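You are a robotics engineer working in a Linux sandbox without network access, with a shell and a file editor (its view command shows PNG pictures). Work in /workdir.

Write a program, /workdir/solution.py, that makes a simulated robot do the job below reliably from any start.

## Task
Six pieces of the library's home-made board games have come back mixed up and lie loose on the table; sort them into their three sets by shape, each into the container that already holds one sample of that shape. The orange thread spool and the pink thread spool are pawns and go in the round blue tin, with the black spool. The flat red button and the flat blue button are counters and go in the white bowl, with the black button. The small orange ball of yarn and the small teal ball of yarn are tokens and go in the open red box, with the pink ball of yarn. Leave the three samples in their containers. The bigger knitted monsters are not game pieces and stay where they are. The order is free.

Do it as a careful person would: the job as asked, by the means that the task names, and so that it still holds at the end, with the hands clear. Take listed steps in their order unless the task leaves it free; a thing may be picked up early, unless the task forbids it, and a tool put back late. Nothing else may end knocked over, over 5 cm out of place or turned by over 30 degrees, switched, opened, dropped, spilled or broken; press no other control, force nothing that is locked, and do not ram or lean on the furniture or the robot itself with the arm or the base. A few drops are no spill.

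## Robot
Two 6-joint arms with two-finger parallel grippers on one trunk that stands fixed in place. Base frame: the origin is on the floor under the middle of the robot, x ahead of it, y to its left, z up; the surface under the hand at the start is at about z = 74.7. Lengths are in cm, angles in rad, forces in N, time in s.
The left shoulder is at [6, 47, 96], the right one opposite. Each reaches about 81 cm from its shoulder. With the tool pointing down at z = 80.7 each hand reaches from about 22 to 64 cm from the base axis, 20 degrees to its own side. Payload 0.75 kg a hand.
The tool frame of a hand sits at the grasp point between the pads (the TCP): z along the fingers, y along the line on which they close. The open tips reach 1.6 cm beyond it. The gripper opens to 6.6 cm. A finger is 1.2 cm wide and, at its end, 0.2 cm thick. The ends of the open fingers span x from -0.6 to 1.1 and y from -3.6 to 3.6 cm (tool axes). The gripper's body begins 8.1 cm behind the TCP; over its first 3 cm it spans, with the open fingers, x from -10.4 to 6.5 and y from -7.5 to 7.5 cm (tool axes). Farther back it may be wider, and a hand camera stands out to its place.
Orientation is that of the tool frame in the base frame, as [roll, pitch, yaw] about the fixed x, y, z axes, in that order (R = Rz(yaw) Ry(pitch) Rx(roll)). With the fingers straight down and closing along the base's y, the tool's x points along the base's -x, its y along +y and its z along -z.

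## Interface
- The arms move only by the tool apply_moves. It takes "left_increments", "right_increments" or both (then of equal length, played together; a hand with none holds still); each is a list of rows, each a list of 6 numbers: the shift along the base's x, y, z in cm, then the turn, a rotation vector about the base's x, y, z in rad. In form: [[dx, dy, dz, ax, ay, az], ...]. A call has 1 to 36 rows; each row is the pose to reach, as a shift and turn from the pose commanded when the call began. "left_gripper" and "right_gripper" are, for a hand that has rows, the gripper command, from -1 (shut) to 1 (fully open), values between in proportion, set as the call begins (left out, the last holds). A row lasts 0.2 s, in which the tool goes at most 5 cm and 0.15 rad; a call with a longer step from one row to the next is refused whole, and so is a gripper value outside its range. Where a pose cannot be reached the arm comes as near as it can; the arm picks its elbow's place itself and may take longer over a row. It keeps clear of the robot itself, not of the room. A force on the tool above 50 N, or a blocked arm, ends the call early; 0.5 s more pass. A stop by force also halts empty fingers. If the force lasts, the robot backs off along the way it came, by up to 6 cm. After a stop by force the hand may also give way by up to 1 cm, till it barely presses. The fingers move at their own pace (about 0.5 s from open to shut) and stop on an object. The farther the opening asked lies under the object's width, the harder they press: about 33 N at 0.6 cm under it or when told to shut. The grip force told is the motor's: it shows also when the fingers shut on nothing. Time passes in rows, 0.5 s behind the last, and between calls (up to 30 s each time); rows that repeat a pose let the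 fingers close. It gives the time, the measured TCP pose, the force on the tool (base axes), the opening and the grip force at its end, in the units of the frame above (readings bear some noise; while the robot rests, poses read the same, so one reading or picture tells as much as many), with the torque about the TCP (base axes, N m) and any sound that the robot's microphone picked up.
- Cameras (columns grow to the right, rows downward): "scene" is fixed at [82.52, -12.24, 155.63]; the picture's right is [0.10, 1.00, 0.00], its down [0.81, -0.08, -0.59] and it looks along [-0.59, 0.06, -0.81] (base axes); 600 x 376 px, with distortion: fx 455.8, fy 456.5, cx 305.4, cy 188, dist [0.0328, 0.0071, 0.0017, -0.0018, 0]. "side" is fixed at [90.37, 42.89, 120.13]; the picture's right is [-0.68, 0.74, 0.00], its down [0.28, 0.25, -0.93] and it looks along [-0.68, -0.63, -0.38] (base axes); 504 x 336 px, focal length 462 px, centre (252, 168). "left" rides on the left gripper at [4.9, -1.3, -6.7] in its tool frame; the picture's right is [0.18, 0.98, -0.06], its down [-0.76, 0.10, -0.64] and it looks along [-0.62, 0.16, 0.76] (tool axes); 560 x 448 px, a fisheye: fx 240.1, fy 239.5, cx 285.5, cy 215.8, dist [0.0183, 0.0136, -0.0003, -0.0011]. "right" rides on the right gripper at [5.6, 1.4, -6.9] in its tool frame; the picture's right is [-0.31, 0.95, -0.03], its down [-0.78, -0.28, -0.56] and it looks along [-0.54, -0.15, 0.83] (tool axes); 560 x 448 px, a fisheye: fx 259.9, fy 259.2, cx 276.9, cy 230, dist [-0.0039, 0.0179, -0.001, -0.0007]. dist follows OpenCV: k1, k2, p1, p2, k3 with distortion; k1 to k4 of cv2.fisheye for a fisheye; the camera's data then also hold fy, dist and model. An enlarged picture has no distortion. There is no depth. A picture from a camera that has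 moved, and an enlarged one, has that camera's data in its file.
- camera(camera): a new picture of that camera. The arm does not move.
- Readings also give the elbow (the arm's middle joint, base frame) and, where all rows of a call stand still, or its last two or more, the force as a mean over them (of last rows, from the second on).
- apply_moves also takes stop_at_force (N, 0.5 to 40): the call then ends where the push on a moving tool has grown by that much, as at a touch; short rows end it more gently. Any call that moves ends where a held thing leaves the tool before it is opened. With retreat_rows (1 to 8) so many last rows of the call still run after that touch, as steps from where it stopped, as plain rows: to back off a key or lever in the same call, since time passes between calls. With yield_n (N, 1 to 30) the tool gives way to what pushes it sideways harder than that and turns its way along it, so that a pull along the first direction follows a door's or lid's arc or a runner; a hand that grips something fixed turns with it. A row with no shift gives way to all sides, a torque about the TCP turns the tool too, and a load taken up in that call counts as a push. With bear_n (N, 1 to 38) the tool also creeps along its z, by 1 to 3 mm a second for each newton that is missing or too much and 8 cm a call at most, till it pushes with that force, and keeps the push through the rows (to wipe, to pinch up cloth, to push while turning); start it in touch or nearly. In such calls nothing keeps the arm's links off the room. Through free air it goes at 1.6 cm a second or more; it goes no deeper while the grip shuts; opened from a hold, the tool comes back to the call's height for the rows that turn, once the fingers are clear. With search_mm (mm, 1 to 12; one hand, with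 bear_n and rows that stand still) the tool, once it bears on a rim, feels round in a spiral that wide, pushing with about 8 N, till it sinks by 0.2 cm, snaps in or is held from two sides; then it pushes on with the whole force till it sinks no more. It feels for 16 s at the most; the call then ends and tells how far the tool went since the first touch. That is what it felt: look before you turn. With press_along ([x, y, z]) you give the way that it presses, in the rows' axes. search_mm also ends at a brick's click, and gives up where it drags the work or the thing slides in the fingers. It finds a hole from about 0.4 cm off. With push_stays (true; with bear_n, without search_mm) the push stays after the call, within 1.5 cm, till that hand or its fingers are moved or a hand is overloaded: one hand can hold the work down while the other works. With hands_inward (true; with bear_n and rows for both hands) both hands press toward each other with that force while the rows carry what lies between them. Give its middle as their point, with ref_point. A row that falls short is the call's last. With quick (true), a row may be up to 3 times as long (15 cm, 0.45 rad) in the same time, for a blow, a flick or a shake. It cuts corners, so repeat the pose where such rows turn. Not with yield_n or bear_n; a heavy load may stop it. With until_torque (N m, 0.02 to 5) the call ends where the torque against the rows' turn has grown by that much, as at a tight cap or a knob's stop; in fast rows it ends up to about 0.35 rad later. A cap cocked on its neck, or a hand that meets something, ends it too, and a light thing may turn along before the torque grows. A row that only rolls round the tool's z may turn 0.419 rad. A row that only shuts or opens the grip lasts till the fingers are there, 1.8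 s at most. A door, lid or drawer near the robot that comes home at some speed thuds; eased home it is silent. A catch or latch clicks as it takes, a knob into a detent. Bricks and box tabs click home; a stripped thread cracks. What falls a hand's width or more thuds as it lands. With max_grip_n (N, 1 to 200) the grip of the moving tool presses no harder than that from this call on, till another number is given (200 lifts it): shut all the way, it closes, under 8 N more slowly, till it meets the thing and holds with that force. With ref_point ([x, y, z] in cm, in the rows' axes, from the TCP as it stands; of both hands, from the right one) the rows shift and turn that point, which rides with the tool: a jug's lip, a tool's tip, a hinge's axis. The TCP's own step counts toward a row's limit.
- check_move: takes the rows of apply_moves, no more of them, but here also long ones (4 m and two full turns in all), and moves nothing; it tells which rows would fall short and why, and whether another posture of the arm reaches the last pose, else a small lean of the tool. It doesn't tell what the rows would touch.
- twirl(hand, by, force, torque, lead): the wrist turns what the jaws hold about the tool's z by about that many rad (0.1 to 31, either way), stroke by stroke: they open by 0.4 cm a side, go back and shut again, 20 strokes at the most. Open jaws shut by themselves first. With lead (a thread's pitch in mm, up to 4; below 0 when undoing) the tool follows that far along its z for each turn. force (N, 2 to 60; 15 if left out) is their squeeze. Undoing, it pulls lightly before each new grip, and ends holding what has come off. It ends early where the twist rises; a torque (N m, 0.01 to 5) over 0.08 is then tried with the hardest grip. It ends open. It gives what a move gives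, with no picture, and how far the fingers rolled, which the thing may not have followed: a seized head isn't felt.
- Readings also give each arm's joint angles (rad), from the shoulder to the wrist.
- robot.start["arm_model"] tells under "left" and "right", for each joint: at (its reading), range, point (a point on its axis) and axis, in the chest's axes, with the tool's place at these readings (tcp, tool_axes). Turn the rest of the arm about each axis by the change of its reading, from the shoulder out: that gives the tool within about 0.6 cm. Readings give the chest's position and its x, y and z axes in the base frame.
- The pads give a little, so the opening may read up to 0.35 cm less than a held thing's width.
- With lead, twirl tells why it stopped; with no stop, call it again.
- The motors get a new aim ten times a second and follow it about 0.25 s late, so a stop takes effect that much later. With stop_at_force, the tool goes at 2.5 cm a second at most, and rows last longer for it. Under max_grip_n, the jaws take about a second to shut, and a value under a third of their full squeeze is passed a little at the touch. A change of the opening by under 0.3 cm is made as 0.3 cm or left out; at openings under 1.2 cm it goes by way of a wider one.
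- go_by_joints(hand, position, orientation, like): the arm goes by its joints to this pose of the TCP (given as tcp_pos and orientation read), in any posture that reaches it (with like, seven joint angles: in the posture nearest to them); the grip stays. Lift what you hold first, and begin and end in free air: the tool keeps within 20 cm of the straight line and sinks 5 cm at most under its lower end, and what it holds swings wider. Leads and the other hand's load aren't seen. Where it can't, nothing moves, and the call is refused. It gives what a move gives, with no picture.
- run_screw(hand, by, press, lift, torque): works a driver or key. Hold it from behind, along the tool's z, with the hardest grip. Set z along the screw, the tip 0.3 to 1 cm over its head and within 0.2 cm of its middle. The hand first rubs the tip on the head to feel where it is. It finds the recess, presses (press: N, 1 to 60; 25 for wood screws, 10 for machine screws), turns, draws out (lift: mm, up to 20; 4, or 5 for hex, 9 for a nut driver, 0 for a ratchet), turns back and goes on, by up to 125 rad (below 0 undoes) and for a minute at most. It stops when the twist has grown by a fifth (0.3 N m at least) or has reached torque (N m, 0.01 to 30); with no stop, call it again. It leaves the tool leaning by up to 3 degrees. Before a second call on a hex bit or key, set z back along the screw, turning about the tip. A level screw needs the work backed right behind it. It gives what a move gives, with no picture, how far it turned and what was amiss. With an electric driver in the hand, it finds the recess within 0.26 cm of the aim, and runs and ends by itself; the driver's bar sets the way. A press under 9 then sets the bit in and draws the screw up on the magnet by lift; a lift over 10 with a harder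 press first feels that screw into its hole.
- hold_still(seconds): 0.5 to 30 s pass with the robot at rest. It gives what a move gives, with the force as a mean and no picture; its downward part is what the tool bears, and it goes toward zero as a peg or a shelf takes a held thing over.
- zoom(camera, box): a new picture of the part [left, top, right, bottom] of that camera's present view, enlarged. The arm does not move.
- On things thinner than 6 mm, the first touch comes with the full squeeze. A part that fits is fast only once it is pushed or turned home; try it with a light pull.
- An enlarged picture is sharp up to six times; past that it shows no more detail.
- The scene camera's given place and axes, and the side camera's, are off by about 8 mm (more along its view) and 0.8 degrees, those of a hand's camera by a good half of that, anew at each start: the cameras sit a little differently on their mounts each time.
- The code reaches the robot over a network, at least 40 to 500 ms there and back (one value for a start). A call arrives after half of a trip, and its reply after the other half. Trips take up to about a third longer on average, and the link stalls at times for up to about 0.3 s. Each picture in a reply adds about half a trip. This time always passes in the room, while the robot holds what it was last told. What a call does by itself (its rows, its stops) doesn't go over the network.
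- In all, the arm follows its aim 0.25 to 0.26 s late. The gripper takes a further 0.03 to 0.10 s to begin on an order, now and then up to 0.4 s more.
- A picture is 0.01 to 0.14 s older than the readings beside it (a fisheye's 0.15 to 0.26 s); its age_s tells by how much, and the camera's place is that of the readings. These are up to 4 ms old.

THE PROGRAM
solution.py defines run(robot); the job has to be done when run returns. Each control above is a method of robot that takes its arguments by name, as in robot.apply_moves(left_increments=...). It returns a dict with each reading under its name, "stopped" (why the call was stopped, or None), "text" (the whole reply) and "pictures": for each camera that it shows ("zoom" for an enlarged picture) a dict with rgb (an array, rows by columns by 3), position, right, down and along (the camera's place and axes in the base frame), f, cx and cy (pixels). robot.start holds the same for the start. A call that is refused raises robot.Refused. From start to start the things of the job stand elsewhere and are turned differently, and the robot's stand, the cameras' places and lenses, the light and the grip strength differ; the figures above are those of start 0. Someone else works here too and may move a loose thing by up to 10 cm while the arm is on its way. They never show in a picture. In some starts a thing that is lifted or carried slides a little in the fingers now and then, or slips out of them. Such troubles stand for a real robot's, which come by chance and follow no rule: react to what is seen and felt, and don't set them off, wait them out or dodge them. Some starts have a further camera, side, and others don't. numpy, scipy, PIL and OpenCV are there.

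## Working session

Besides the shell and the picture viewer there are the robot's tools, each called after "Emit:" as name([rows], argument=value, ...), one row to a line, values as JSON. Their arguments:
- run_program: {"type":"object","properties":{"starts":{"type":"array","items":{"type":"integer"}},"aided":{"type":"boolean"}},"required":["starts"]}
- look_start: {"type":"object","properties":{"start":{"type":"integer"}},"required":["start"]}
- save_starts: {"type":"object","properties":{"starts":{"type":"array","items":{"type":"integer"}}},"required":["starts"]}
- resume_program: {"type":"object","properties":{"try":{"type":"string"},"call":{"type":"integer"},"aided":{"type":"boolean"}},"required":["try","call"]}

Start 0 reads:
t: 0.0
left_tcp_pos: [28.38, 6.07, 109.43]
left_orientation: [3.131, -0.007, 3.14]
left_force: [-0.9, -1.0, 0.7]
left_moment: [0.02, 0.0, 0.0]
left_width: 6.61
left_grasp_force: 0.1
left_joint angles: [1.07, 0.443, 0.0, 0.829, 0.0, 1.883, 1.068]
left_elbow: [14.78, 30.99, 120.62]
right_tcp_pos: [36.01, -28.38, 109.45]
right_orientation: [-3.137, -0.011, -3.14]
right_force: [-0.6, 0.5, -0.8]
right_moment: [-0.03, -0.04, 0.02]
right_width: 6.61
right_grasp_force: 0.0
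right_joint angles: [0.555, -0.007, 0.0, 1.464, 0.002, 1.696, 0.553]
right_elbow: [10.89, -44.0, 126.01]
chest position: [0.0, 0.0, 95.98]
chest axes: [[1.0, 0.0, 0.0], [0.0, 1.0, 0.0], [0.0, 0.0, 1.0]]
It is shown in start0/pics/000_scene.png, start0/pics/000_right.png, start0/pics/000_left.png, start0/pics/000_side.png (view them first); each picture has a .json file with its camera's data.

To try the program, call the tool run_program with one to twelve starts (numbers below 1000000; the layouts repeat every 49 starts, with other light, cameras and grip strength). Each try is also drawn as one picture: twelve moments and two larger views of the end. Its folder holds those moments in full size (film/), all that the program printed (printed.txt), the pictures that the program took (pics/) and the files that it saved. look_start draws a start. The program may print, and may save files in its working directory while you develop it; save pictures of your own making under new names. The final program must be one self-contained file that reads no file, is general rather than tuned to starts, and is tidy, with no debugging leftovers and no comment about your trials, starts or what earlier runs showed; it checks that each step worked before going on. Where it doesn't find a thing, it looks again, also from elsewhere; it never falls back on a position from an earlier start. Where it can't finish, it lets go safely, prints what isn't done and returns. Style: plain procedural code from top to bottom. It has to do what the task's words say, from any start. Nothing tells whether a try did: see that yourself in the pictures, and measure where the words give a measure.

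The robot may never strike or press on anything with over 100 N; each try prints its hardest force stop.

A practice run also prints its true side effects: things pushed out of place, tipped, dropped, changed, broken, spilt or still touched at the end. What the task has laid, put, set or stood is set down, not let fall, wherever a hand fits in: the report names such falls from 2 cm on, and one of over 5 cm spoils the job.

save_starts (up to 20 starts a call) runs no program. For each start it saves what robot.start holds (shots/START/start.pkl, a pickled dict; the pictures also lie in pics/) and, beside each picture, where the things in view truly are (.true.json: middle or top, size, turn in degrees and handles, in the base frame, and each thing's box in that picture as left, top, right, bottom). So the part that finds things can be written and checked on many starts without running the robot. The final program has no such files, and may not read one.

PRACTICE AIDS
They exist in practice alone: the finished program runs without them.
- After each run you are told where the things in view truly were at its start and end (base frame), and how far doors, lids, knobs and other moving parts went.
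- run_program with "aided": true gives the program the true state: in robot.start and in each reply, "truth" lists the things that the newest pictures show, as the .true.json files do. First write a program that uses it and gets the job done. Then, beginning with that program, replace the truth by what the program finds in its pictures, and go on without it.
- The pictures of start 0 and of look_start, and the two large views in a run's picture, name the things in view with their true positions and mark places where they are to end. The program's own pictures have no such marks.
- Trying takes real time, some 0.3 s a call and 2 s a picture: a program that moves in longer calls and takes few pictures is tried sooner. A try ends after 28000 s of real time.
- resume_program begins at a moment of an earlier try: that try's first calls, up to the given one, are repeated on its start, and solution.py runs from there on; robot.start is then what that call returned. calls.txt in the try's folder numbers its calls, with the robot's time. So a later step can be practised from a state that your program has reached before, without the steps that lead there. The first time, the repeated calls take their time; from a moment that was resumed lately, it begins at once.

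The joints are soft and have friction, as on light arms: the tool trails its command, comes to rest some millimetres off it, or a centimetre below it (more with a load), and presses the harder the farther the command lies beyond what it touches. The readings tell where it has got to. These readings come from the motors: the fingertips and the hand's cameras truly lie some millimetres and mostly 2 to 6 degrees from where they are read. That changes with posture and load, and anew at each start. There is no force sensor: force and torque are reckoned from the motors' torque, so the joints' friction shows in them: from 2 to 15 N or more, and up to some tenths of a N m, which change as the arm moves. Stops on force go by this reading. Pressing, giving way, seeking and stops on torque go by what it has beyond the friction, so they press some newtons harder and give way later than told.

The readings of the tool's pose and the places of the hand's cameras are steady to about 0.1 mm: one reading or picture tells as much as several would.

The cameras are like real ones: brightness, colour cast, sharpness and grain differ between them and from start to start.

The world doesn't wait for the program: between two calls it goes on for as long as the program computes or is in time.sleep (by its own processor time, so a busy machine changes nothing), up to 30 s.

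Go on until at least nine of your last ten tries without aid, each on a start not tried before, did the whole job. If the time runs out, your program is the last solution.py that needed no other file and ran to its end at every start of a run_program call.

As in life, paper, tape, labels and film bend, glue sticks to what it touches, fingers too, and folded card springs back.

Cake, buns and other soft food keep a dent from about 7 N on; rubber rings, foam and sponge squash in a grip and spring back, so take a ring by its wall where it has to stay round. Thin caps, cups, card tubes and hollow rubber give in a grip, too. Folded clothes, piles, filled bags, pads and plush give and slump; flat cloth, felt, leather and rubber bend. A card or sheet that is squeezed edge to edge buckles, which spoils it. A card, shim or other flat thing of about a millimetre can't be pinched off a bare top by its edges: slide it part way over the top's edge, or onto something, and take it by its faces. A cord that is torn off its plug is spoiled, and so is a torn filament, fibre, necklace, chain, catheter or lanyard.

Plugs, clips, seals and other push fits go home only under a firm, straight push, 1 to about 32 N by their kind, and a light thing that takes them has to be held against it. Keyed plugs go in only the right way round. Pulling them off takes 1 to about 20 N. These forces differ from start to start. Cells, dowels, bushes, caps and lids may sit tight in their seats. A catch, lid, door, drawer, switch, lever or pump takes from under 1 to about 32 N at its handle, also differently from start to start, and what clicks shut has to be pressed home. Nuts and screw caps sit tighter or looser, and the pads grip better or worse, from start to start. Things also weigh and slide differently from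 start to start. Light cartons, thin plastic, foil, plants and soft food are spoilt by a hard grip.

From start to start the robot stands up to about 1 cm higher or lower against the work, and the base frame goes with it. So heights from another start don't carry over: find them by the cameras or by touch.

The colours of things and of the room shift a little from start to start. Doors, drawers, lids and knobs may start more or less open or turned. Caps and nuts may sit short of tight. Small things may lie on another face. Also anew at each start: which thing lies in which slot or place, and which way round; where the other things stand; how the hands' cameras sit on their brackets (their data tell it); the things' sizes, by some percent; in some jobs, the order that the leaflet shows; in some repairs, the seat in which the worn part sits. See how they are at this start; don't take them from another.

```bash
cd /workdir; ls -laR . | head -50; cat start0/pics/*.json; nproc; python3 -c "import cv2, scipy, numpy; print(cv2.__version__, scipy.__version__, numpy.__version__)"; pip list 2>/dev/null
```

```text
.:
total 16
drwxr-xr-x  4 agent agent 4096 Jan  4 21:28 .
drwxr-xr-x 22 root  root  4096 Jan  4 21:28 ..
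drwxr-xr-x  2 agent agent 4096 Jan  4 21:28 pics
drwxr-xr-x  3 agent agent 4096 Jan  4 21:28 start0

./pics:
total 8
drwxr-xr-x 2 agent agent 4096 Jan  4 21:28 .
drwxr-xr-x 4 agent agent 4096 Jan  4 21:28 ..

./start0:
total 12
drwxr-xr-x 3 agent agent 4096 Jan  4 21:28 .
drwxr-xr-x 4 agent agent 4096 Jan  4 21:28 ..
drwxr-xr-x 2 agent agent 4096 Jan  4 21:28 pics

./start0/pics:
total 1324
drwxr-xr-x 2 agent agent   4096 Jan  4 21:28 .
drwxr-xr-x 3 agent agent   4096 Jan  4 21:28 ..
-rw-r--r-- 1 agent agent    270 Jan  1  1970 000_left.json
-rw-r--r-- 1 agent agent 317326 Jan  1  1970 000_left.png
-rw-r--r-- 1 agent agent    274 Jan  1  1970 000_right.json
-rw-r--r-- 1 agent agent 416385 Jan  1  1970 000_right.png
-rw-r--r-- 1 agent agent    274 Jan  1  1970 000_scene.json
-rw-r--r-- 1 agent agent 310129 Jan  1  1970 000_scene.png
-rw-r--r-- 1 agent agent    195 Jan  1  1970 000_side.json
-rw-r--r-- 1 agent agent 282266 Jan  1  1970 000_side.png
{"position": [23.55, 4.69, 116.19], "right": [-0.1777, 0.9813, 0.0745], "down": [0.7667, 0.0906, 0.6356], "along": [0.6169, 0.17, -0.7685], "f": 240.1, "cx": 285.5, "cy": 215.8, "fy": 239.5, "dist": [0.0183, 0.0136, -0.0003, -0.0011], "model": "fisheye", "age_s": 0.226}{"position": [30.41, -26.9, 116.44], "right": [0.3107, 0.9502, 0.0232], "down": [0.7905, -0.2719, 0.5488], "along": [0.5278, -0.1522, -0.8356], "f": 259.9, "cx": 276.9, "cy": 230.0, "fy": 259.2, "dist": [-0.0039, 0.0179, -0.001, -0.0007], "model": "fisheye", "age_s": 0.216}{"position": [82.52, -12.24, 155.63], "right": [0.0968, 0.9953, 0.0], "down": [0.8051, -0.0783, -0.5879], "along": [-0.5851, 0.0569, -0.8089], "f": 455.8, "cx": 305.4, "cy": 188.0, "fy": 456.5, "dist": [0.0328, 0.0071, 0.0017, -0.0018, 0], "model": "radial", "age_s": 0.039}{"position": [90.37, 42.89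, 120.13], "right": [-0.6755, 0.7374, 0.0], "down": [0.2766, 0.2534, -0.927], "along": [-0.6835, -0.6261, -0.3751], "f": 461.6, "cx": 252.0, "cy": 168.0, "age_s": 0.031}2
4.12.0 1.16.1 2.3.5
```

View /workdir/start0/pics/000_scene.png

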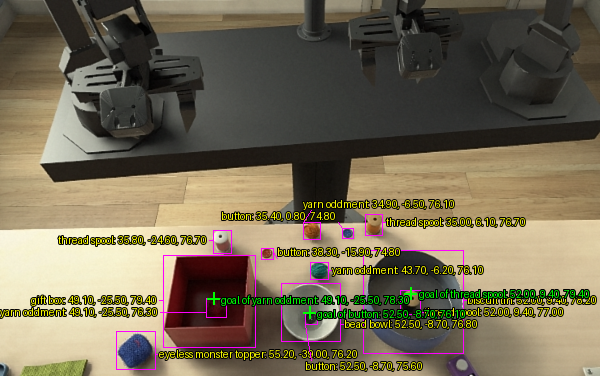

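View /workdir/start0/pics/000_right.png

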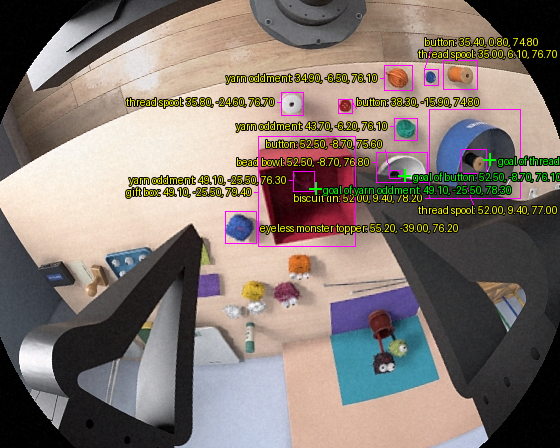

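View /workdir/start0/pics/000_left.png

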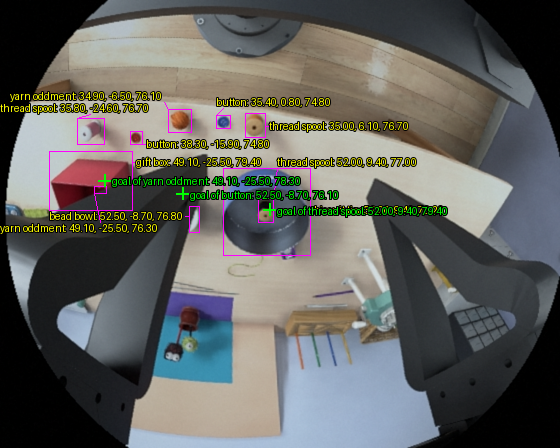

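View /workdir/start0/pics/000_side.png

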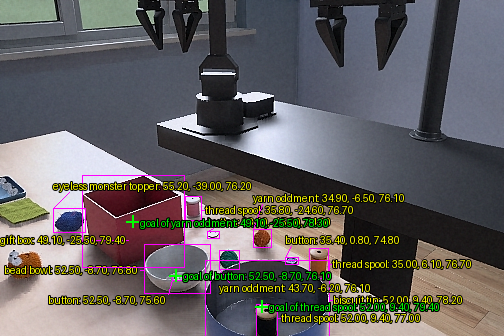

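Emit:
save_starts(starts=[0,1,2,3,4,5,6,7,8,9,10,11,12,13,14,15,16,17,18,19])

```text
shots/0: start.pkl, pics/000_scene.true.json, pics/000_right.true.json, pics/000_left.true.json, pics/000_side.true.json
shots/1: start.pkl, pics/000_scene.true.json, pics/000_right.true.json, pics/000_left.true.json, pics/000_side.true.json
shots/2: start.pkl, pics/000_scene.true.json, pics/000_right.true.json, pics/000_left.true.json, pics/000_side.true.json
shots/3: start.pkl, pics/000_scene.true.json, pics/000_right.true.json, pics/000_left.true.json, pics/000_side.true.json
shots/4: start.pkl, pics/000_scene.true.json, pics/000_right.true.json, pics/000_left.true.json, pics/000_side.true.json
shots/5: start.pkl, pics/000_scene.true.json, pics/000_right.true.json, pics/000_left.true.json, pics/000_side.true.json
shots/6: start.pkl, pics/000_scene.true.json, pics/000_right.true.json, pics/000_left.true.json, pics/000_side.true.json
shots/7: start.pkl, pics/000_scene.true.json, pics/000_right.true.json, pics/000_left.true.json, pics/000_side.true.json
shots/8: start.pkl, pics/000_scene.true.json, pics/000_right.true.json, pics/000_left.true.json, pics/000_side.true.json
shots/9: start.pkl, pics/000_scene.true.json, pics/000_right.true.json, pics/000_left.true.json, pics/000_side.true.json
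shots/10: start.pkl, pics/000_scene.true.json, pics/000_right.true.json, pics/000_left.true.json, pics/000_side.true.json
shots/11: start.pkl, pics/000_scene.true.json, pics/000_right.true.json, pics/000_left.true.json, pics/000_side.true.json
shots/12: start.pkl, pics/000_scene.true.json, pics/000_right.true.json, pics/000_left.true.json, pics/000_side.true.json
shots/13: start.pkl, pics/000_scene.true.json, pics/000_right.true.json, pics/000_left.true.json, pics/000_side.true.json
shots/14: start.pkl, pics/000_scene.true.json, pics/000_right.true.json, pics/000_left.true.json, pics/000_side.true.json
shots/15: start.pkl, pics/000_scene.true.json, pics/000_right.true.json, pics/000_left.true.json, pics/000_side.true.json
shots/16: start.pkl, pics/000_scene.true.json, pics/000_right.true.json, pics/000_left.true.json, pics/000_side.true.json
shots/17: start.pkl, pics/000_scene.true.json, pics/000_right.true.json, pics/000_left.true.json, pics/000_side.true.json
shots/18: start.pkl, pics/000_scene.true.json, pics/000_right.true.json, pics/000_left.true.json, pics/000_side.true.json
shots/19: start.pkl, pics/000_scene.true.json, pics/000_right.true.json, pics/000_left.true.json, pics/000_side.true.json
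```

```bash
cd /workdir; ls -R shots | head -40; cat shots/0/pics/*scene*.true.json; free -g
```

```text
shots:
0
1
10
11
12
13
14
15
16
17
18
19
2
3
4
5
6
7
8
9

shots/0:
pics
start.pkl

shots/0/pics:
000_left.json
000_left.png
000_left.true.json
000_right.json
000_right.png
000_right.true.json
000_scene.json
000_scene.png
000_scene.true.json
000_side.json
000_side.png
000_side.true.json

{"time_s": 0.0, "things": [{"name": "thread spool", "centre": [35.0, 6.1, 76.7], "size": [2.9, 2.9, 4.1], "yaw": -78.0, "tilt": 0, "foot_top_z": [74.7, 78.8], "box": [365, 214, 382, 235]}, {"name": "biscuit tin", "centre": [52.0, 9.4, 78.2], "size": [16.3, 16.3, 7.1], "yaw": -95.0, "tilt": 0, "foot_top_z": [74.7, 81.7], "box": [363, 250, 463, 353]}, {"name": "thread spool", "centre": [35.8, -24.6, 76.7], "size": [2.9, 2.9, 4.1], "yaw": 43.0, "tilt": 0, "foot_top_z": [74.7, 78.8], "box": [213, 230, 231, 253]}, {"name": "button", "centre": [38.3, -15.9, 74.8], "size": [2.2, 2.1, 0.4], "yaw": -57.0, "tilt": 0, "foot_top_z": [74.7, 75.0], "box": [261, 248, 273, 259]}, {"name": "bead bowl", "centre": [52.5, -8.7, 76.8], "size": [10.2, 10.0, 4.3], "yaw": -95.0, "tilt": 0, "foot_top_z": [74.7, 79.0], "box": [281, 283, 340, 341]}, {"name": "button", "centre": [35.4, 0.8, 74.8], "size": [2.2, 2.1, 0.4], "yaw": 48.0, "tilt": 0, "foot_top_z": [74.7, 75.0], "box": [342, 228, 353, 238]}, {"name": "yarn oddment", "centre": [34.9, -6.5, 76.1], "corners": [[35.5, -8.2, 75.8], [35.7, -5.0, 76.0], [34.3, -4.9, 75.8], [34.0, -8.1, 76.0]], "top_z": 77.6, "box": [303, 222, 320, 239]}, {"name": "gift box", "centre": [49.1, -25.5, 79.4], "size": [12.9, 12.9, 9.5], "yaw": -95.0, "tilt": 0, "foot_top_z": [74.7, 84.2], "box": [163, 255, 255, 347]}, {"name": "yarn oddment", "centre": [43.7, -6.2, 76.1], "corners":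 [[45.3, -6.9, 75.8], [43.2, -4.5, 76.0], [42.1, -5.4, 75.8], [44.2, -7.8, 76.0]], "top_z": 77.6, "box": [310, 262, 328, 279]}, {"name": "yarn oddment", "centre": [49.1, -25.5, 76.3], "corners": [[49.7, -27.1, 76.0], [50.0, -23.9, 76.2], [48.5, -23.8, 76.0], [48.3, -27.0, 76.2]], "top_z": 77.8, "box": [206, 298, 226, 317]}, {"name": "thread spool", "centre": [52.0, 9.4, 77.0], "size": [2.9, 2.9, 4.1], "yaw": -95.0, "tilt": 0, "foot_top_z": [75.0, 79.1], "box": [400, 290, 420, 314]}, {"name": "eyeless monster topper", "centre": [55.2, -39.0, 76.2], "size": [4.5, 3.2, 4.8], "yaw": -140.0, "tilt": 93, "foot_top_z": [74.5, 77.9], "box": [116, 331, 155, 369]}, {"name": "button", "centre": [52.5, -8.7, 75.6], "size": [2.2, 2.1, 0.4], "yaw": -95.0, "tilt": 0, "foot_top_z": [75.4, 75.8], "box": [305, 312, 317, 324]}]}               total        used        free      shared  buff/cache   available
Mem:               3           0           3           0           0           3
Swap:              0           0           0
```

```bash
cd /workdir; mkdir -p dev; cat > dev/mont.py <<'E'
import sys, cv2, numpy as np
def mont(paths, cols, out, scale=1.0):
    ims=[cv2.imread(p) if isinstance(p,str) else p for p in paths]
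    ims=[i for i in ims if i is not None]
    ims=[cv2.resize(i,None,fx=scale,fy=scale,interpolation=cv2.INTER_AREA if scale<1 else cv2.INTER_CUBIC) for i in ims]
    h=max(i.shape[0] for i in ims); w=max(i.shape[1] for i in ims)
    rows=(len(ims)+cols-1)//cols
    M=np.zeros((rows*h,cols*w,3),np.uint8)
    for k,i in enumerate(ims):
        M[(k//cols)*h:(k//cols)*h+i.shape[0],(k%cols)*w:(k%cols)*w+i.shape[1]]=i
    cv2.imwrite(out,M)
if __name__=="__main__":
    mont(sys.argv[4:],int(sys.argv[2]),sys.argv[1],float(sys.argv[3]))
E
python3 dev/mont.py dev/m1.png 3 1 $(for i in 1 2 3 4 5 6 7 8 9 10 11 12; do echo shots/$i/pics/000_scene.png; done)
python3 - <<'E'
import pickle
s=pickle.load(open('shots/0/start.pkl','rb'))
for k,v in s.items():
    if k=='pictures':
        for c,p in v.items(): print(c,{a:(b if a!='rgb' else b.shape) for a,b in p.items()})
    else: print(k,':',v)
E
```

```text
stopped : None
text : t: 0.0
left_tcp_pos: [28.38, 6.07, 109.43]
left_orientation: [3.131, -0.007, 3.14]
left_force: [-0.9, -1.0, 0.7]
left_moment: [0.02, 0.0, 0.0]
left_width: 6.61
left_grasp_force: 0.1
left_joint angles: [1.07, 0.443, 0.0, 0.829, 0.0, 1.883, 1.068]
left_elbow: [14.78, 30.99, 120.62]
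right_tcp_pos: [36.01, -28.38, 109.45]
right_orientation: [-3.137, -0.011, -3.14]
right_force: [-0.6, 0.5, -0.8]
right_moment: [-0.03, -0.04, 0.02]
right_width: 6.61
right_grasp_force: 0.0
right_joint angles: [0.555, -0.007, 0.0, 1.464, 0.002, 1.696, 0.553]
right_elbow: [10.89, -44.0, 126.01]
chest position: [0.0, 0.0, 95.98]
chest axes: [[1.0, 0.0, 0.0], [0.0, 1.0, 0.0], [0.0, 0.0, 1.0]]
t : 0.0
left_tcp_pos : [28.38, 6.07, 109.43]
left_orientation : [3.131, -0.007, 3.14]
left_force : [-0.9, -1.0, 0.7]
left_moment : [0.02, 0.0, 0.0]
left_width : 6.61
left_grasp_force : 0.1
left_joint angles : [1.07, 0.443, 0.0, 0.829, 0.0, 1.883, 1.068]
left_elbow : [14.78, 30.99, 120.62]
right_tcp_pos : [36.01, -28.38, 109.45]
right_orientation : [-3.137, -0.011, -3.14]
right_force : [-0.6, 0.5, -0.8]
right_moment : [-0.03, -0.04, 0.02]
right_width : 6.61
right_grasp_force : 0.0
right_joint angles : [0.555, -0.007, 0.0, 1.464, 0.002, 1.696, 0.553]
right_elbow : [10.89, -44.0, 126.01]
chest position : [0.0, 0.0, 95.98]
chest axes : [[1.0, 0.0, 0.0], [0.0, 1.0, 0.0], [0.0, 0.0, 1.0]]
scene {'position': array([ 82.52, -12.24, 155.63]), 'right': array([0.0968, 0.9953, 0.    ]), 'down': array([ 0.8051, -0.0783, -0.5879]), 'along': array([-0.5851,  0.0569, -0.8089]), 'f': 455.8, 'cx': 305.4, 'cy': 188.0, 'fy': 456.5, 'dist': array([ 0.0328,  0.0071,  0.0017, -0.0018,  0.    ]), 'model': 'radial', 'age_s': 0.039, 'rgb': (376, 600, 3)}
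right {'position': array([ 30.41, -26.9 , 116.44]), 'right': array([0.3107, 0.9502, 0.0232]), 'down': array([ 0.7905, -0.2719,  0.5488]), 'along': array([ 0.5278, -0.1522, -0.8356]), 'f': 259.9, 'cx': 276.9, 'cy': 230.0, 'fy': 259.2, 'dist': array([-0.0039,  0.0179, -0.001 , -0.0007]), 'model': 'fisheye', 'age_s': 0.216, 'rgb': (448, 560, 3)}
left {'position': array([ 23.55,   4.69, 116.19]), 'right': array([-0.1777,  0.9813,  0.0745]), 'down': array([0.7667, 0.0906, 0.6356]), 'along': array([ 0.6169,  0.17  , -0.7685]), 'f': 240.1, 'cx': 285.5, 'cy': 215.8, 'fy': 239.5, 'dist': array([ 0.0183,  0.0136, -0.0003, -0.0011]), 'model': 'fisheye', 'age_s': 0.226, 'rgb': (448, 560, 3)}
side {'position': array([ 90.37,  42.89, 120.13]), 'right': array([-0.6755,  0.7374,  0.    ]), 'down': array([ 0.2766,  0.2534, -0.927 ]), 'along': array([-0.6835, -0.6261, -0.3751]), 'f': 461.6, 'cx': 252.0, 'cy': 168.0, 'age_s': 0.031, 'rgb': (336, 504, 3)}
arm_model : {'left': {'at': [1.07024, 0.44279, 0.0, 0.82886, 0.0007, 1.88321, 1.06867], 'range': [[-3.05433, 3.05433], [-1.81514, 1.22173], [0.0, 0.0], [0.03491, 3.10669], [-3.05433, 3.05433], [-1.8326, 2.19911], [-3.05433, 3.05433]], 'point': [[6.0, 47.0, -4.81], [6.0, 47.0, 0.0], [6.0, 47.0, 0.0], [14.75, 31.0, 24.55], [23.93, 14.24, 30.45], [28.51, 5.85, 33.39], [28.44, 5.97, 22.92]], 'axis': [[0.0, 0.0, -1.0], [0.8773, 0.48, 0.0], [0.0, 0.0, 0.0], [0.8773, 0.48, 0.0], [-0.4586, 0.8383, -0.2947], [0.8774, 0.4798, -0.0006], [0.0069, -0.0113, 0.9999]], 'slides': [False, False, False, False, False, False, False], 'tcp': [28.38, 6.08, 13.42], 'tool_axes': [[-1.0, 0.0009, 0.0061], [0.001, 0.9999, 0.0113], [-0.0061, 0.0113, -0.9999]]}, 'right': {'at': [0.55501, -0.00646, 0.0, 1.46433, 0.0014, 1.69681, 0.55292], 'range': [[-3.05433, 3.05433],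 [-1.81514, 1.22173], [0.0, 0.0], [0.03491, 3.10669], [-3.05433, 3.05433], [-1.8326, 2.19911], [-3.05433, 3.05433]], 'point': [[6.0, -47.0, -4.8], [6.0, -47.0, 0.0], [6.0, -47.0, 0.0], [10.9, -43.96, 30.04], [27.79, -33.49, 32.29], [36.23, -28.26, 33.41], [36.11, -28.32, 22.94]], 'axis': [[0.0, 0.0, 1.0], [-0.5269, 0.8499, 0.0], [0.0, 0.0, 0.0], [-0.5269, 0.8499, 0.0], [0.8445, 0.5236, 0.1126], [-0.5271, 0.8498, 0.0013], [-0.0119, -0.0059, -0.9999]], 'slides': [False, False, False, False, False, False, False], 'tcp': [36.0, -28.37, 13.44], 'tool_axes': [[-0.9999, -0.0014, 0.0111], [-0.0015, 1.0, -0.0058], [-0.0111, -0.0059, -0.9999]]}}
```

View /workdir/dev/m1.png

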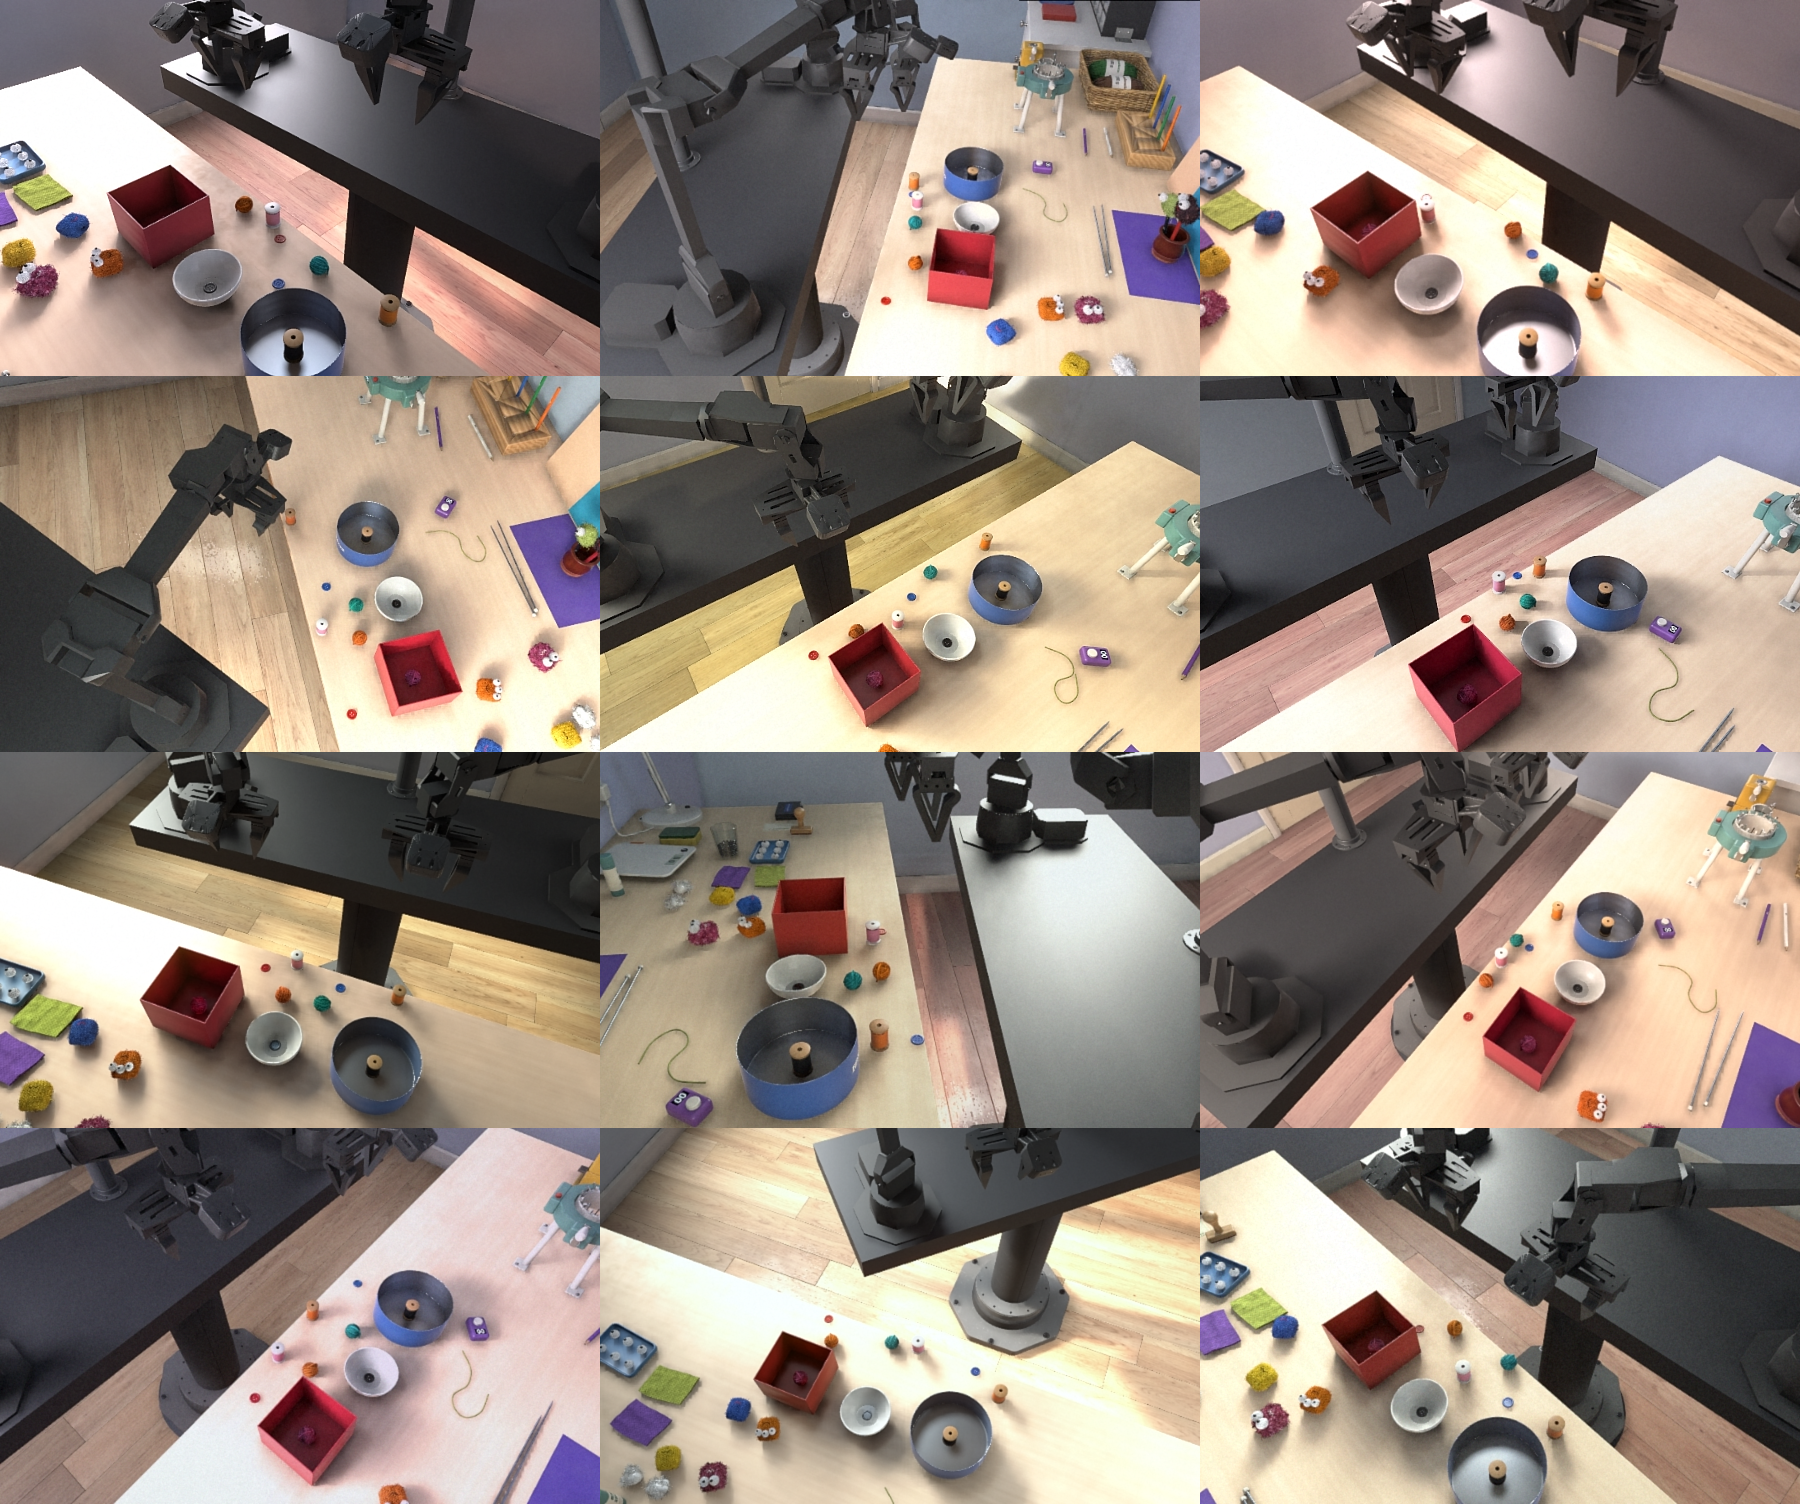

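```bash
cd /workdir; python3 dev/mont.py dev/m1.png 3 1 $(for i in 1 2 3 4 5 6 7 8 10; do echo shots/$i/pics/000_right.png; done)
python3 - <<'E'
import json,glob,pickle
for i in range(20):
    th={}
    for f in glob.glob(f'shots/{i}/pics/*.true.json'):
        for t in json.load(open(f))['things']:
            th[(t['name'],tuple(t['centre']))]=t
    s=pickle.load(open(f'shots/{i}/start.pkl','rb'))
    print(i,s['left_tcp_pos'],s['right_tcp_pos'],list(s['pictures']))
    o=[]
    for k in sorted(th):
        t=th[k]
        o.append(f"{k[0].split()[-1][:4]}{list(k[1])}"+(f"s{t['size'][0]},{t['size'][2]}" if 'size' in t else '')+(f"T{t['tilt']}" if t.get('tilt') else '')+(f"y{t['yaw']}" if 'box' in k[0] else ''))
    print('   ',' '.join(o).replace(', ',','))
E
```

```text
0 [28.38, 6.07, 109.43] [36.01, -28.38, 109.45] ['scene', 'right', 'left', 'side']
    bowl[52.5,-8.7,76.8]s10.2,4.3 tin[52.0,9.4,78.2]s16.3,7.1 butt[35.4,0.8,74.8]s2.2,0.4 butt[38.3,-15.9,74.8]s2.2,0.4 butt[52.5,-8.7,75.6]s2.2,0.4 topp[55.2,-39.0,76.2]s4.5,4.8T93 box[49.1,-25.5,79.4]s12.9,9.5y-95.0 spoo[35.0,6.1,76.7]s2.9,4.1 spoo[35.8,-24.6,76.7]s2.9,4.1 spoo[52.0,9.4,77.0]s2.9,4.1 oddm[34.9,-6.5,76.1] oddm[43.7,-6.2,76.1] oddm[49.1,-25.5,76.3]
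1 [30.37, 18.31, 107.35] [33.53, -11.36, 103.0] ['scene', 'right', 'left', 'side']
    bowl[51.9,1.0,77.3]s10.9,4.3 tin[51.3,19.1,78.3]s14.6,6.3 butt[35.7,0.8,75.3]s2.2,0.4 butt[43.3,8.0,75.3]s2.2,0.4 butt[51.9,1.0,76.1]s2.2,0.4 topp[59.8,-28.4,76.7]s4.5,4.8T93 box[48.7,-15.8,79.8]s12.6,9.3y-94.0 butt[61.9,25.7,77.6] spoo[33.6,-3.2,77.3]s2.9,4.3 spoo[36.7,25.3,77.3]s2.9,4.3 spoo[51.3,19.1,77.6]s2.9,4.3 topp[60.5,-15.5,77.2]s4.5,4.8T89 oddm[34.6,-10.0,76.6] oddm[36.6,11.0,76.6] oddm[48.7,-15.8,76.8]
2 [35.13, 4.8, 101.91] [28.36, -21.27, 114.37] ['scene', 'right', 'left', 'side']
    bowl[51.9,-8.8,76.5]s10.8,4.3 tin[51.8,9.3,77.6]s15.1,6.6 butt[32.9,-31.7,74.5]s2.2,0.4 butt[36.5,3.1,74.5]s2.2,0.4 butt[51.9,-8.8,75.3]s2.2,0.4 box[48.2,-25.5,78.9]s12.4,9.2y-96.0 spoo[36.6,6.2,76.4]s2.9,4.1 spoo[37.9,-1.6,76.4]s2.9,4.1 spoo[51.8,9.3,76.7]s2.9,4.1 oddm[37.7,-8.9,75.8] oddm[38.5,-22.0,75.8] oddm[48.2,-25.5,76.0]
3 [30.47, 18.09, 112.54] [33.44, -11.29, 101.84] ['scene', 'right', 'left', 'side']
    bowl[49.3,5.0,76.2]s11.0,4.3 tin[45.7,22.7,77.3]s14.7,6.4 butt[31.4,11.1,74.3]s2.2,0.4 butt[35.1,-13.4,74.3]s2.2,0.4 butt[49.3,5.0,75.0]s2.2,0.4 topp[60.1,-28.1,75.7]s4.5,4.8T93 box[48.8,-12.1,78.7]s12.5,9.3y-85.0 spoo[30.7,23.9,76.1]s2.9,4.0 spoo[38.4,-8.7,76.1]s2.9,4.0 spoo[45.7,22.7,76.4]s2.9,4.0 topp[60.4,-9.6,76.2]s4.5,4.8T89 oddm[30.5,5.6,75.5] oddm[33.4,16.5,75.5] oddm[48.8,-12.1,75.7]
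4 [39.58, 47.06, 106.65] [38.39, -40.82, 107.09] ['scene', 'right', 'left', 'side']
    bowl[53.9,-67.9,78.0]s10.7,4.3 tin[63.8,-52.8,79.0]s14.5,6.3 butt[27.8,-73.7,76.0]s2.2,0.4 butt[48.0,-52.4,76.0]s2.2,0.4 butt[53.9,-67.9,76.8]s2.2,0.4 box[41.5,-79.7,80.6]s13.0,9.6y-130.0 spoo[38.8,-57.9,78.0]s2.6,4.4 spoo[57.1,-34.9,78.0]s2.6,4.4 spoo[63.8,-52.8,78.3]s2.6,4.4 oddm[42.0,-65.8,77.3] oddm[48.0,-60.8,77.3]
5 [30.42, 18.19, 112.24] [33.73, -10.69, 101.7] ['scene', 'right', 'left', 'side']
    bowl[53.1,6.2,76.2]s10.8,4.2 tin[50.4,24.1,77.3]s14.9,6.5 butt[39.2,6.9,74.3]s2.2,0.4 butt[39.7,-18.6,74.3]s2.2,0.4 butt[53.1,6.2,75.0]s2.2,0.4 topp[63.4,-25.4,75.7]s4.5,4.8T93 box[51.7,-10.9,78.6]s12.2,9.1y-88.0 spoo[37.0,31.2,76.3]s2.6,4.3 spoo[43.5,0.1,76.3]s2.6,4.3 spoo[50.4,24.1,76.6]s2.6,4.3 topp[65.4,-16.6,76.2]s4.5,4.8T89 oddm[36.6,14.2,75.6] oddm[40.7,-8.6,75.6] oddm[51.7,-10.9,75.7]
6 [30.57, 17.94, 107.77] [33.96, -10.06, 103.41] ['scene', 'right', 'left', 'side']
    bowl[55.0,2.4,77.5]s10.2,4.4 tin[53.6,20.4,78.7]s15.5,6.7 butt[35.6,12.4,75.5]s2.2,0.4 butt[38.0,-4.1,75.5]s2.2,0.4 butt[55.0,2.4,76.3]s2.2,0.4 topp[59.3,-26.8,76.9]s4.5,4.8T93 box[52.5,-14.6,80.1]s12.9,9.5y-92.0 spoo[36.3,6.4,77.6]s2.9,4.6 spoo[38.5,16.5,77.6]s2.9,4.6 spoo[53.6,20.4,77.9]s2.9,4.6 topp[68.6,-15.6,77.4]s4.5,4.8T89 oddm[43.7,7.8,76.8] oddm[45.2,0.9,76.8] oddm[52.5,-14.6,77.0]
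7 [33.42, 11.66, 102.17] [36.54, -20.33, 102.21] ['scene', 'right', 'left', 'side']
    bowl[56.1,-6.3,76.2]s10.3,4.3 tin[54.5,11.7,77.3]s15.0,6.5 butt[39.5,1.3,74.2]s2.2,0.4 butt[40.1,-15.0,74.2]s2.2,0.4 butt[56.1,-6.3,75.0]s2.2,0.4 topp[66.1,-40.5,75.6]s4.5,4.8T93 box[53.7,-23.2,78.9]s13.1,9.7y-91.0 spoo[37.2,-9.0,76.0]s2.6,4.0 spoo[38.5,12.7,76.0]s2.6,4.0 spoo[54.5,11.7,76.3]s2.6,4.0 topp[68.8,-29.4,76.1]s4.5,4.8T89 oddm[45.0,-0.9,75.5] oddm[45.8,-8.8,75.5] oddm[53.7,-23.2,75.7]
8 [27.69, 8.71, 109.56] [31.45, -16.32, 106.17] ['scene', 'right', 'left', 'side']
    bowl[49.3,1.5,77.2]s10.2,4.3 tin[45.7,19.2,78.6]s16.4,7.1 butt[28.9,13.4,75.3]s2.2,0.4 butt[35.3,-16.9,75.3]s2.2,0.4 butt[49.3,1.5,76.0]s2.2,0.4 box[48.7,-15.7,80.0]s13.3,9.8y-85.0 spoo[34.7,14.3,77.2]s2.9,4.3 spoo[36.8,-13.7,77.2]s2.9,4.3 spoo[45.7,19.2,77.6]s2.9,4.3 topp[61.6,-16.7,77.2]s4.5,4.8T89 oddm[34.8,-2.3,76.5] oddm[39.8,0.4,76.5] oddm[48.7,-15.7,76.7]
9 [28.16, 7.12, 108.53] [30.45, -18.2, 111.0] ['scene', 'right', 'left', 'side']
    bowl[49.9,-4.8,77.0]s10.8,4.2 tin[48.6,13.2,78.2]s15.3,6.7 butt[33.1,-22.7,75.0]s2.2,0.4 butt[35.1,-0.3,75.0]s2.2,0.4 butt[49.9,-4.8,75.8]s2.2,0.4 box[47.2,-21.7,79.5]s12.5,9.2y-92.0 spoo[31.9,-7.5,77.0]s2.9,4.4 spoo[36.1,11.9,77.0]s2.9,4.4 spoo[48.6,13.2,77.3]s2.9,4.4 oddm[31.9,-13.9,76.3] oddm[31.9,-0.9,76.3] oddm[47.2,-21.7,76.5]
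10 [36.24, 20.91, 105.06] [28.03, -7.33, 106.6] ['scene', 'right', 'left', 'side']
    bowl[54.8,6.4,76.6]s10.4,4.3 tin[52.0,24.3,77.8]s15.5,6.7 butt[38.1,23.9,74.6]s2.2,0.4 butt[40.7,-11.9,74.6]s2.2,0.4 butt[54.8,6.4,75.3]s2.2,0.4 box[53.6,-10.7,78.9]s12.1,9.0y-87.0 coun[64.7,30.7,75.5]s3.6,2.2 butt[64.0,31.4,76.8] spoo[36.3,10.2,76.6]s2.8,4.5 spoo[38.0,-2.3,76.6]s2.8,4.5 spoo[52.0,24.3,77.0]s2.8,4.5 oddm[45.1,-0.5,75.9] oddm[45.8,12.4,75.9] oddm[53.6,-10.7,76.0]
11 [39.52, 47.06, 103.64] [32.87, -36.09, 116.39] ['scene', 'right', 'left', 'side']
    bowl[51.1,-70.9,78.0]s10.7,4.3 tin[62.1,-56.5,79.3]s16.3,7.0 butt[25.1,-71.8,76.0]s2.2,0.4 butt[50.0,-45.0,76.0]s2.2,0.4 box[38.0,-81.9,80.3]s12.2,9.0y-134.0 spoo[40.1,-54.9,77.9]s3.0,4.3 spoo[57.4,-42.9,77.9]s3.0,4.3 oddm[31.6,-72.9,77.3] oddm[37.0,-60.1,77.3]
12 [32.86, 13.18, 102.02] [33.15, -12.52, 104.15] ['scene', 'right', 'left', 'side']
    bowl[52.1,-1.6,76.4]s10.3,4.2 tin[51.5,16.5,77.7]s15.9,6.9 butt[39.5,-16.3,74.5]s2.2,0.4 butt[39.9,8.7,74.5]s2.2,0.4 butt[52.1,-1.6,75.2]s2.2,0.4 topp[58.1,-36.2,75.8]s4.5,4.8T93 box[48.8,-18.4,78.9]s12.4,9.2y-94.0 coun[65.4,20.0,75.4]s3.6,2.2 butt[64.5,20.1,76.7] spoo[38.6,18.9,76.3]s3.0,4.1 spoo[41.4,-1.3,76.3]s3.0,4.1 spoo[51.5,16.5,76.6]s3.0,4.1 topp[63.6,-17.8,76.4]s4.5,4.8T89 oddm[33.8,3.6,75.7] oddm[35.0,-10.2,75.7] oddm[48.8,-18.4,75.9]
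13 [29.27, 20.03, 112.53] [28.15, -6.9, 107.7] ['scene', 'right', 'left', 'side']
    bowl[52.8,3.9,76.8]s10.8,4.4 tin[49.6,21.7,77.9]s15.4,6.7 butt[34.0,7.3,74.8]s2.2,0.4 butt[42.6,-22.9,74.8]s2.2,0.4 butt[52.8,3.9,75.5]s2.2,0.4 box[51.9,-13.2,79.5]s13.2,9.8y-86.0 spoo[36.4,2.3,76.7]s3.0,4.3 spoo[37.9,30.4,76.7]s3.0,4.3 spoo[49.6,21.7,77.0]s3.0,4.3 oddm[38.1,15.6,76.0] oddm[41.7,-3.9,76.0] oddm[51.9,-13.2,76.2]
14 [32.92, 13.13, 101.72] [32.19, -14.89, 105.67] ['scene', 'right', 'left', 'side']
    bowl[52.5,-2.9,76.3]s10.6,4.3 tin[51.6,15.2,77.7]s16.2,7.0 butt[35.0,-1.0,74.3]s2.2,0.4 butt[41.2,-6.4,74.3]s2.2,0.4 butt[52.5,-2.9,75.1]s2.2,0.4 topp[57.0,-37.7,75.7]s4.5,4.8T93 box[49.5,-19.7,78.7]s12.3,9.1y-93.0 spoo[37.3,-11.1,76.4]s2.7,4.5 spoo[40.2,13.8,76.4]s2.7,4.5 spoo[51.6,15.2,76.8]s2.7,4.5 oddm[37.7,-17.4,75.6] oddm[39.5,7.5,75.6] oddm[49.5,-19.7,75.8]
15 [39.56, 47.06, 106.84] [30.2, -40.86, 107.14] ['scene', 'right', 'left', 'side']
    bowl[50.2,-66.9,78.1]s10.7,4.4 tin[61.9,-53.1,79.5]s16.3,7.1 butt[20.2,-69.8,76.1]s2.2,0.4 butt[34.0,-57.5,76.1]s2.2,0.4 box[36.5,-77.2,80.5]s12.2,9.0y-136.0 spoo[45.0,-58.4,78.2]s2.9,4.4 spoo[56.5,-40.6,78.2]s2.9,4.4 spoo[61.9,-53.1,78.5]s2.9,4.4 oddm[37.6,-60.2,77.4] oddm[39.9,-54.9,77.4]
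16 [30.98, 17.31, 111.94] [34.67, -7.23, 102.55] ['scene', 'right', 'left', 'side']
    bowl[48.5,6.0,76.5]s10.5,4.3 tin[44.6,23.7,77.6]s15.0,6.5 butt[28.7,9.4,74.5]s2.2,0.4 butt[31.3,-15.6,74.5]s2.2,0.4 butt[48.5,6.0,75.3]s2.2,0.4 topp[59.1,-22.6,75.9]s4.5,4.8T93 box[48.3,-11.1,79.2]s13.3,9.9y-84.0 spoo[29.8,25.3,76.3]s2.8,4.0 spoo[34.9,-0.3,76.3]s2.8,4.0 spoo[44.6,23.7,76.6]s2.8,4.0 topp[64.0,-15.6,76.4]s4.5,4.8T89 oddm[37.6,9.5,75.8] oddm[38.1,-6.6,75.8] oddm[48.3,-11.1,76.0]
17 [31.34, 16.62, 107.0] [33.7, -10.87, 103.18] ['scene', 'right', 'left', 'side']
    bowl[53.4,6.2,77.5]s10.5,4.4 tin[50.8,24.1,79.0]s17.0,7.4 butt[35.4,24.0,75.5]s2.2,0.4 butt[40.1,-16.0,75.5]s2.2,0.4 butt[53.4,6.2,76.3]s2.2,0.4 topp[59.7,-24.0,76.9]s4.5,4.8T93 box[52.0,-10.9,80.0]s12.7,9.4y-88.0 spoo[35.1,16.3,77.5]s2.7,4.4 spoo[35.9,0.0,77.5]s2.7,4.4 spoo[50.8,24.1,77.8]s2.7,4.4 topp[67.3,-12.5,77.4]s4.5,4.8T89 oddm[39.7,-5.8,76.8] oddm[41.5,11.5,76.8] oddm[52.0,-10.9,77.0]
18 [32.09, 14.99, 103.11] [27.39, -9.68, 105.52] ['scene', 'right', 'left', 'side']
    bowl[49.7,4.4,77.5]s10.4,4.3 tin[46.3,22.2,78.8]s16.0,6.9 butt[30.8,9.0,75.6]s2.2,0.4 butt[40.0,-19.9,75.6]s2.2,0.4 butt[49.7,4.4,76.3]s2.2,0.4 box[49.0,-12.7,79.9]s12.3,9.1y-86.0 spoo[29.9,28.8,77.7]s2.6,4.6 spoo[33.0,-3.4,77.7]s2.6,4.6 spoo[46.3,22.2,78.0]s2.6,4.6 topp[61.2,-17.3,77.5]s4.5,4.8T89 oddm[31.6,3.8,76.8] oddm[40.5,6.5,76.8] oddm[49.0,-12.7,77.0]
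19 [26.54, 11.84, 108.95] [31.46, -16.26, 103.51] ['scene', 'right', 'left', 'side']
    bowl[48.8,-1.6,77.3]s10.4,4.3 tin[47.2,16.5,78.6]s16.1,7.0 butt[29.7,0.4,75.3]s2.2,0.4 butt[35.5,-23.3,75.3]s2.2,0.4 butt[48.8,-1.6,76.1]s2.2,0.4 topp[56.0,-35.9,76.7]s4.5,4.8T93 box[46.5,-18.5,80.0]s13.3,9.9y-91.0 spoo[32.4,23.8,77.4]s2.7,4.7 spoo[37.1,-7.0,77.4]s2.7,4.7 spoo[47.2,16.5,77.8]s2.7,4.7 topp[62.7,-18.0,77.2]s4.5,4.8T89 oddm[33.3,-17.4,76.6] oddm[33.7,5.7,76.6] oddm[46.5,-18.5,76.8]
```

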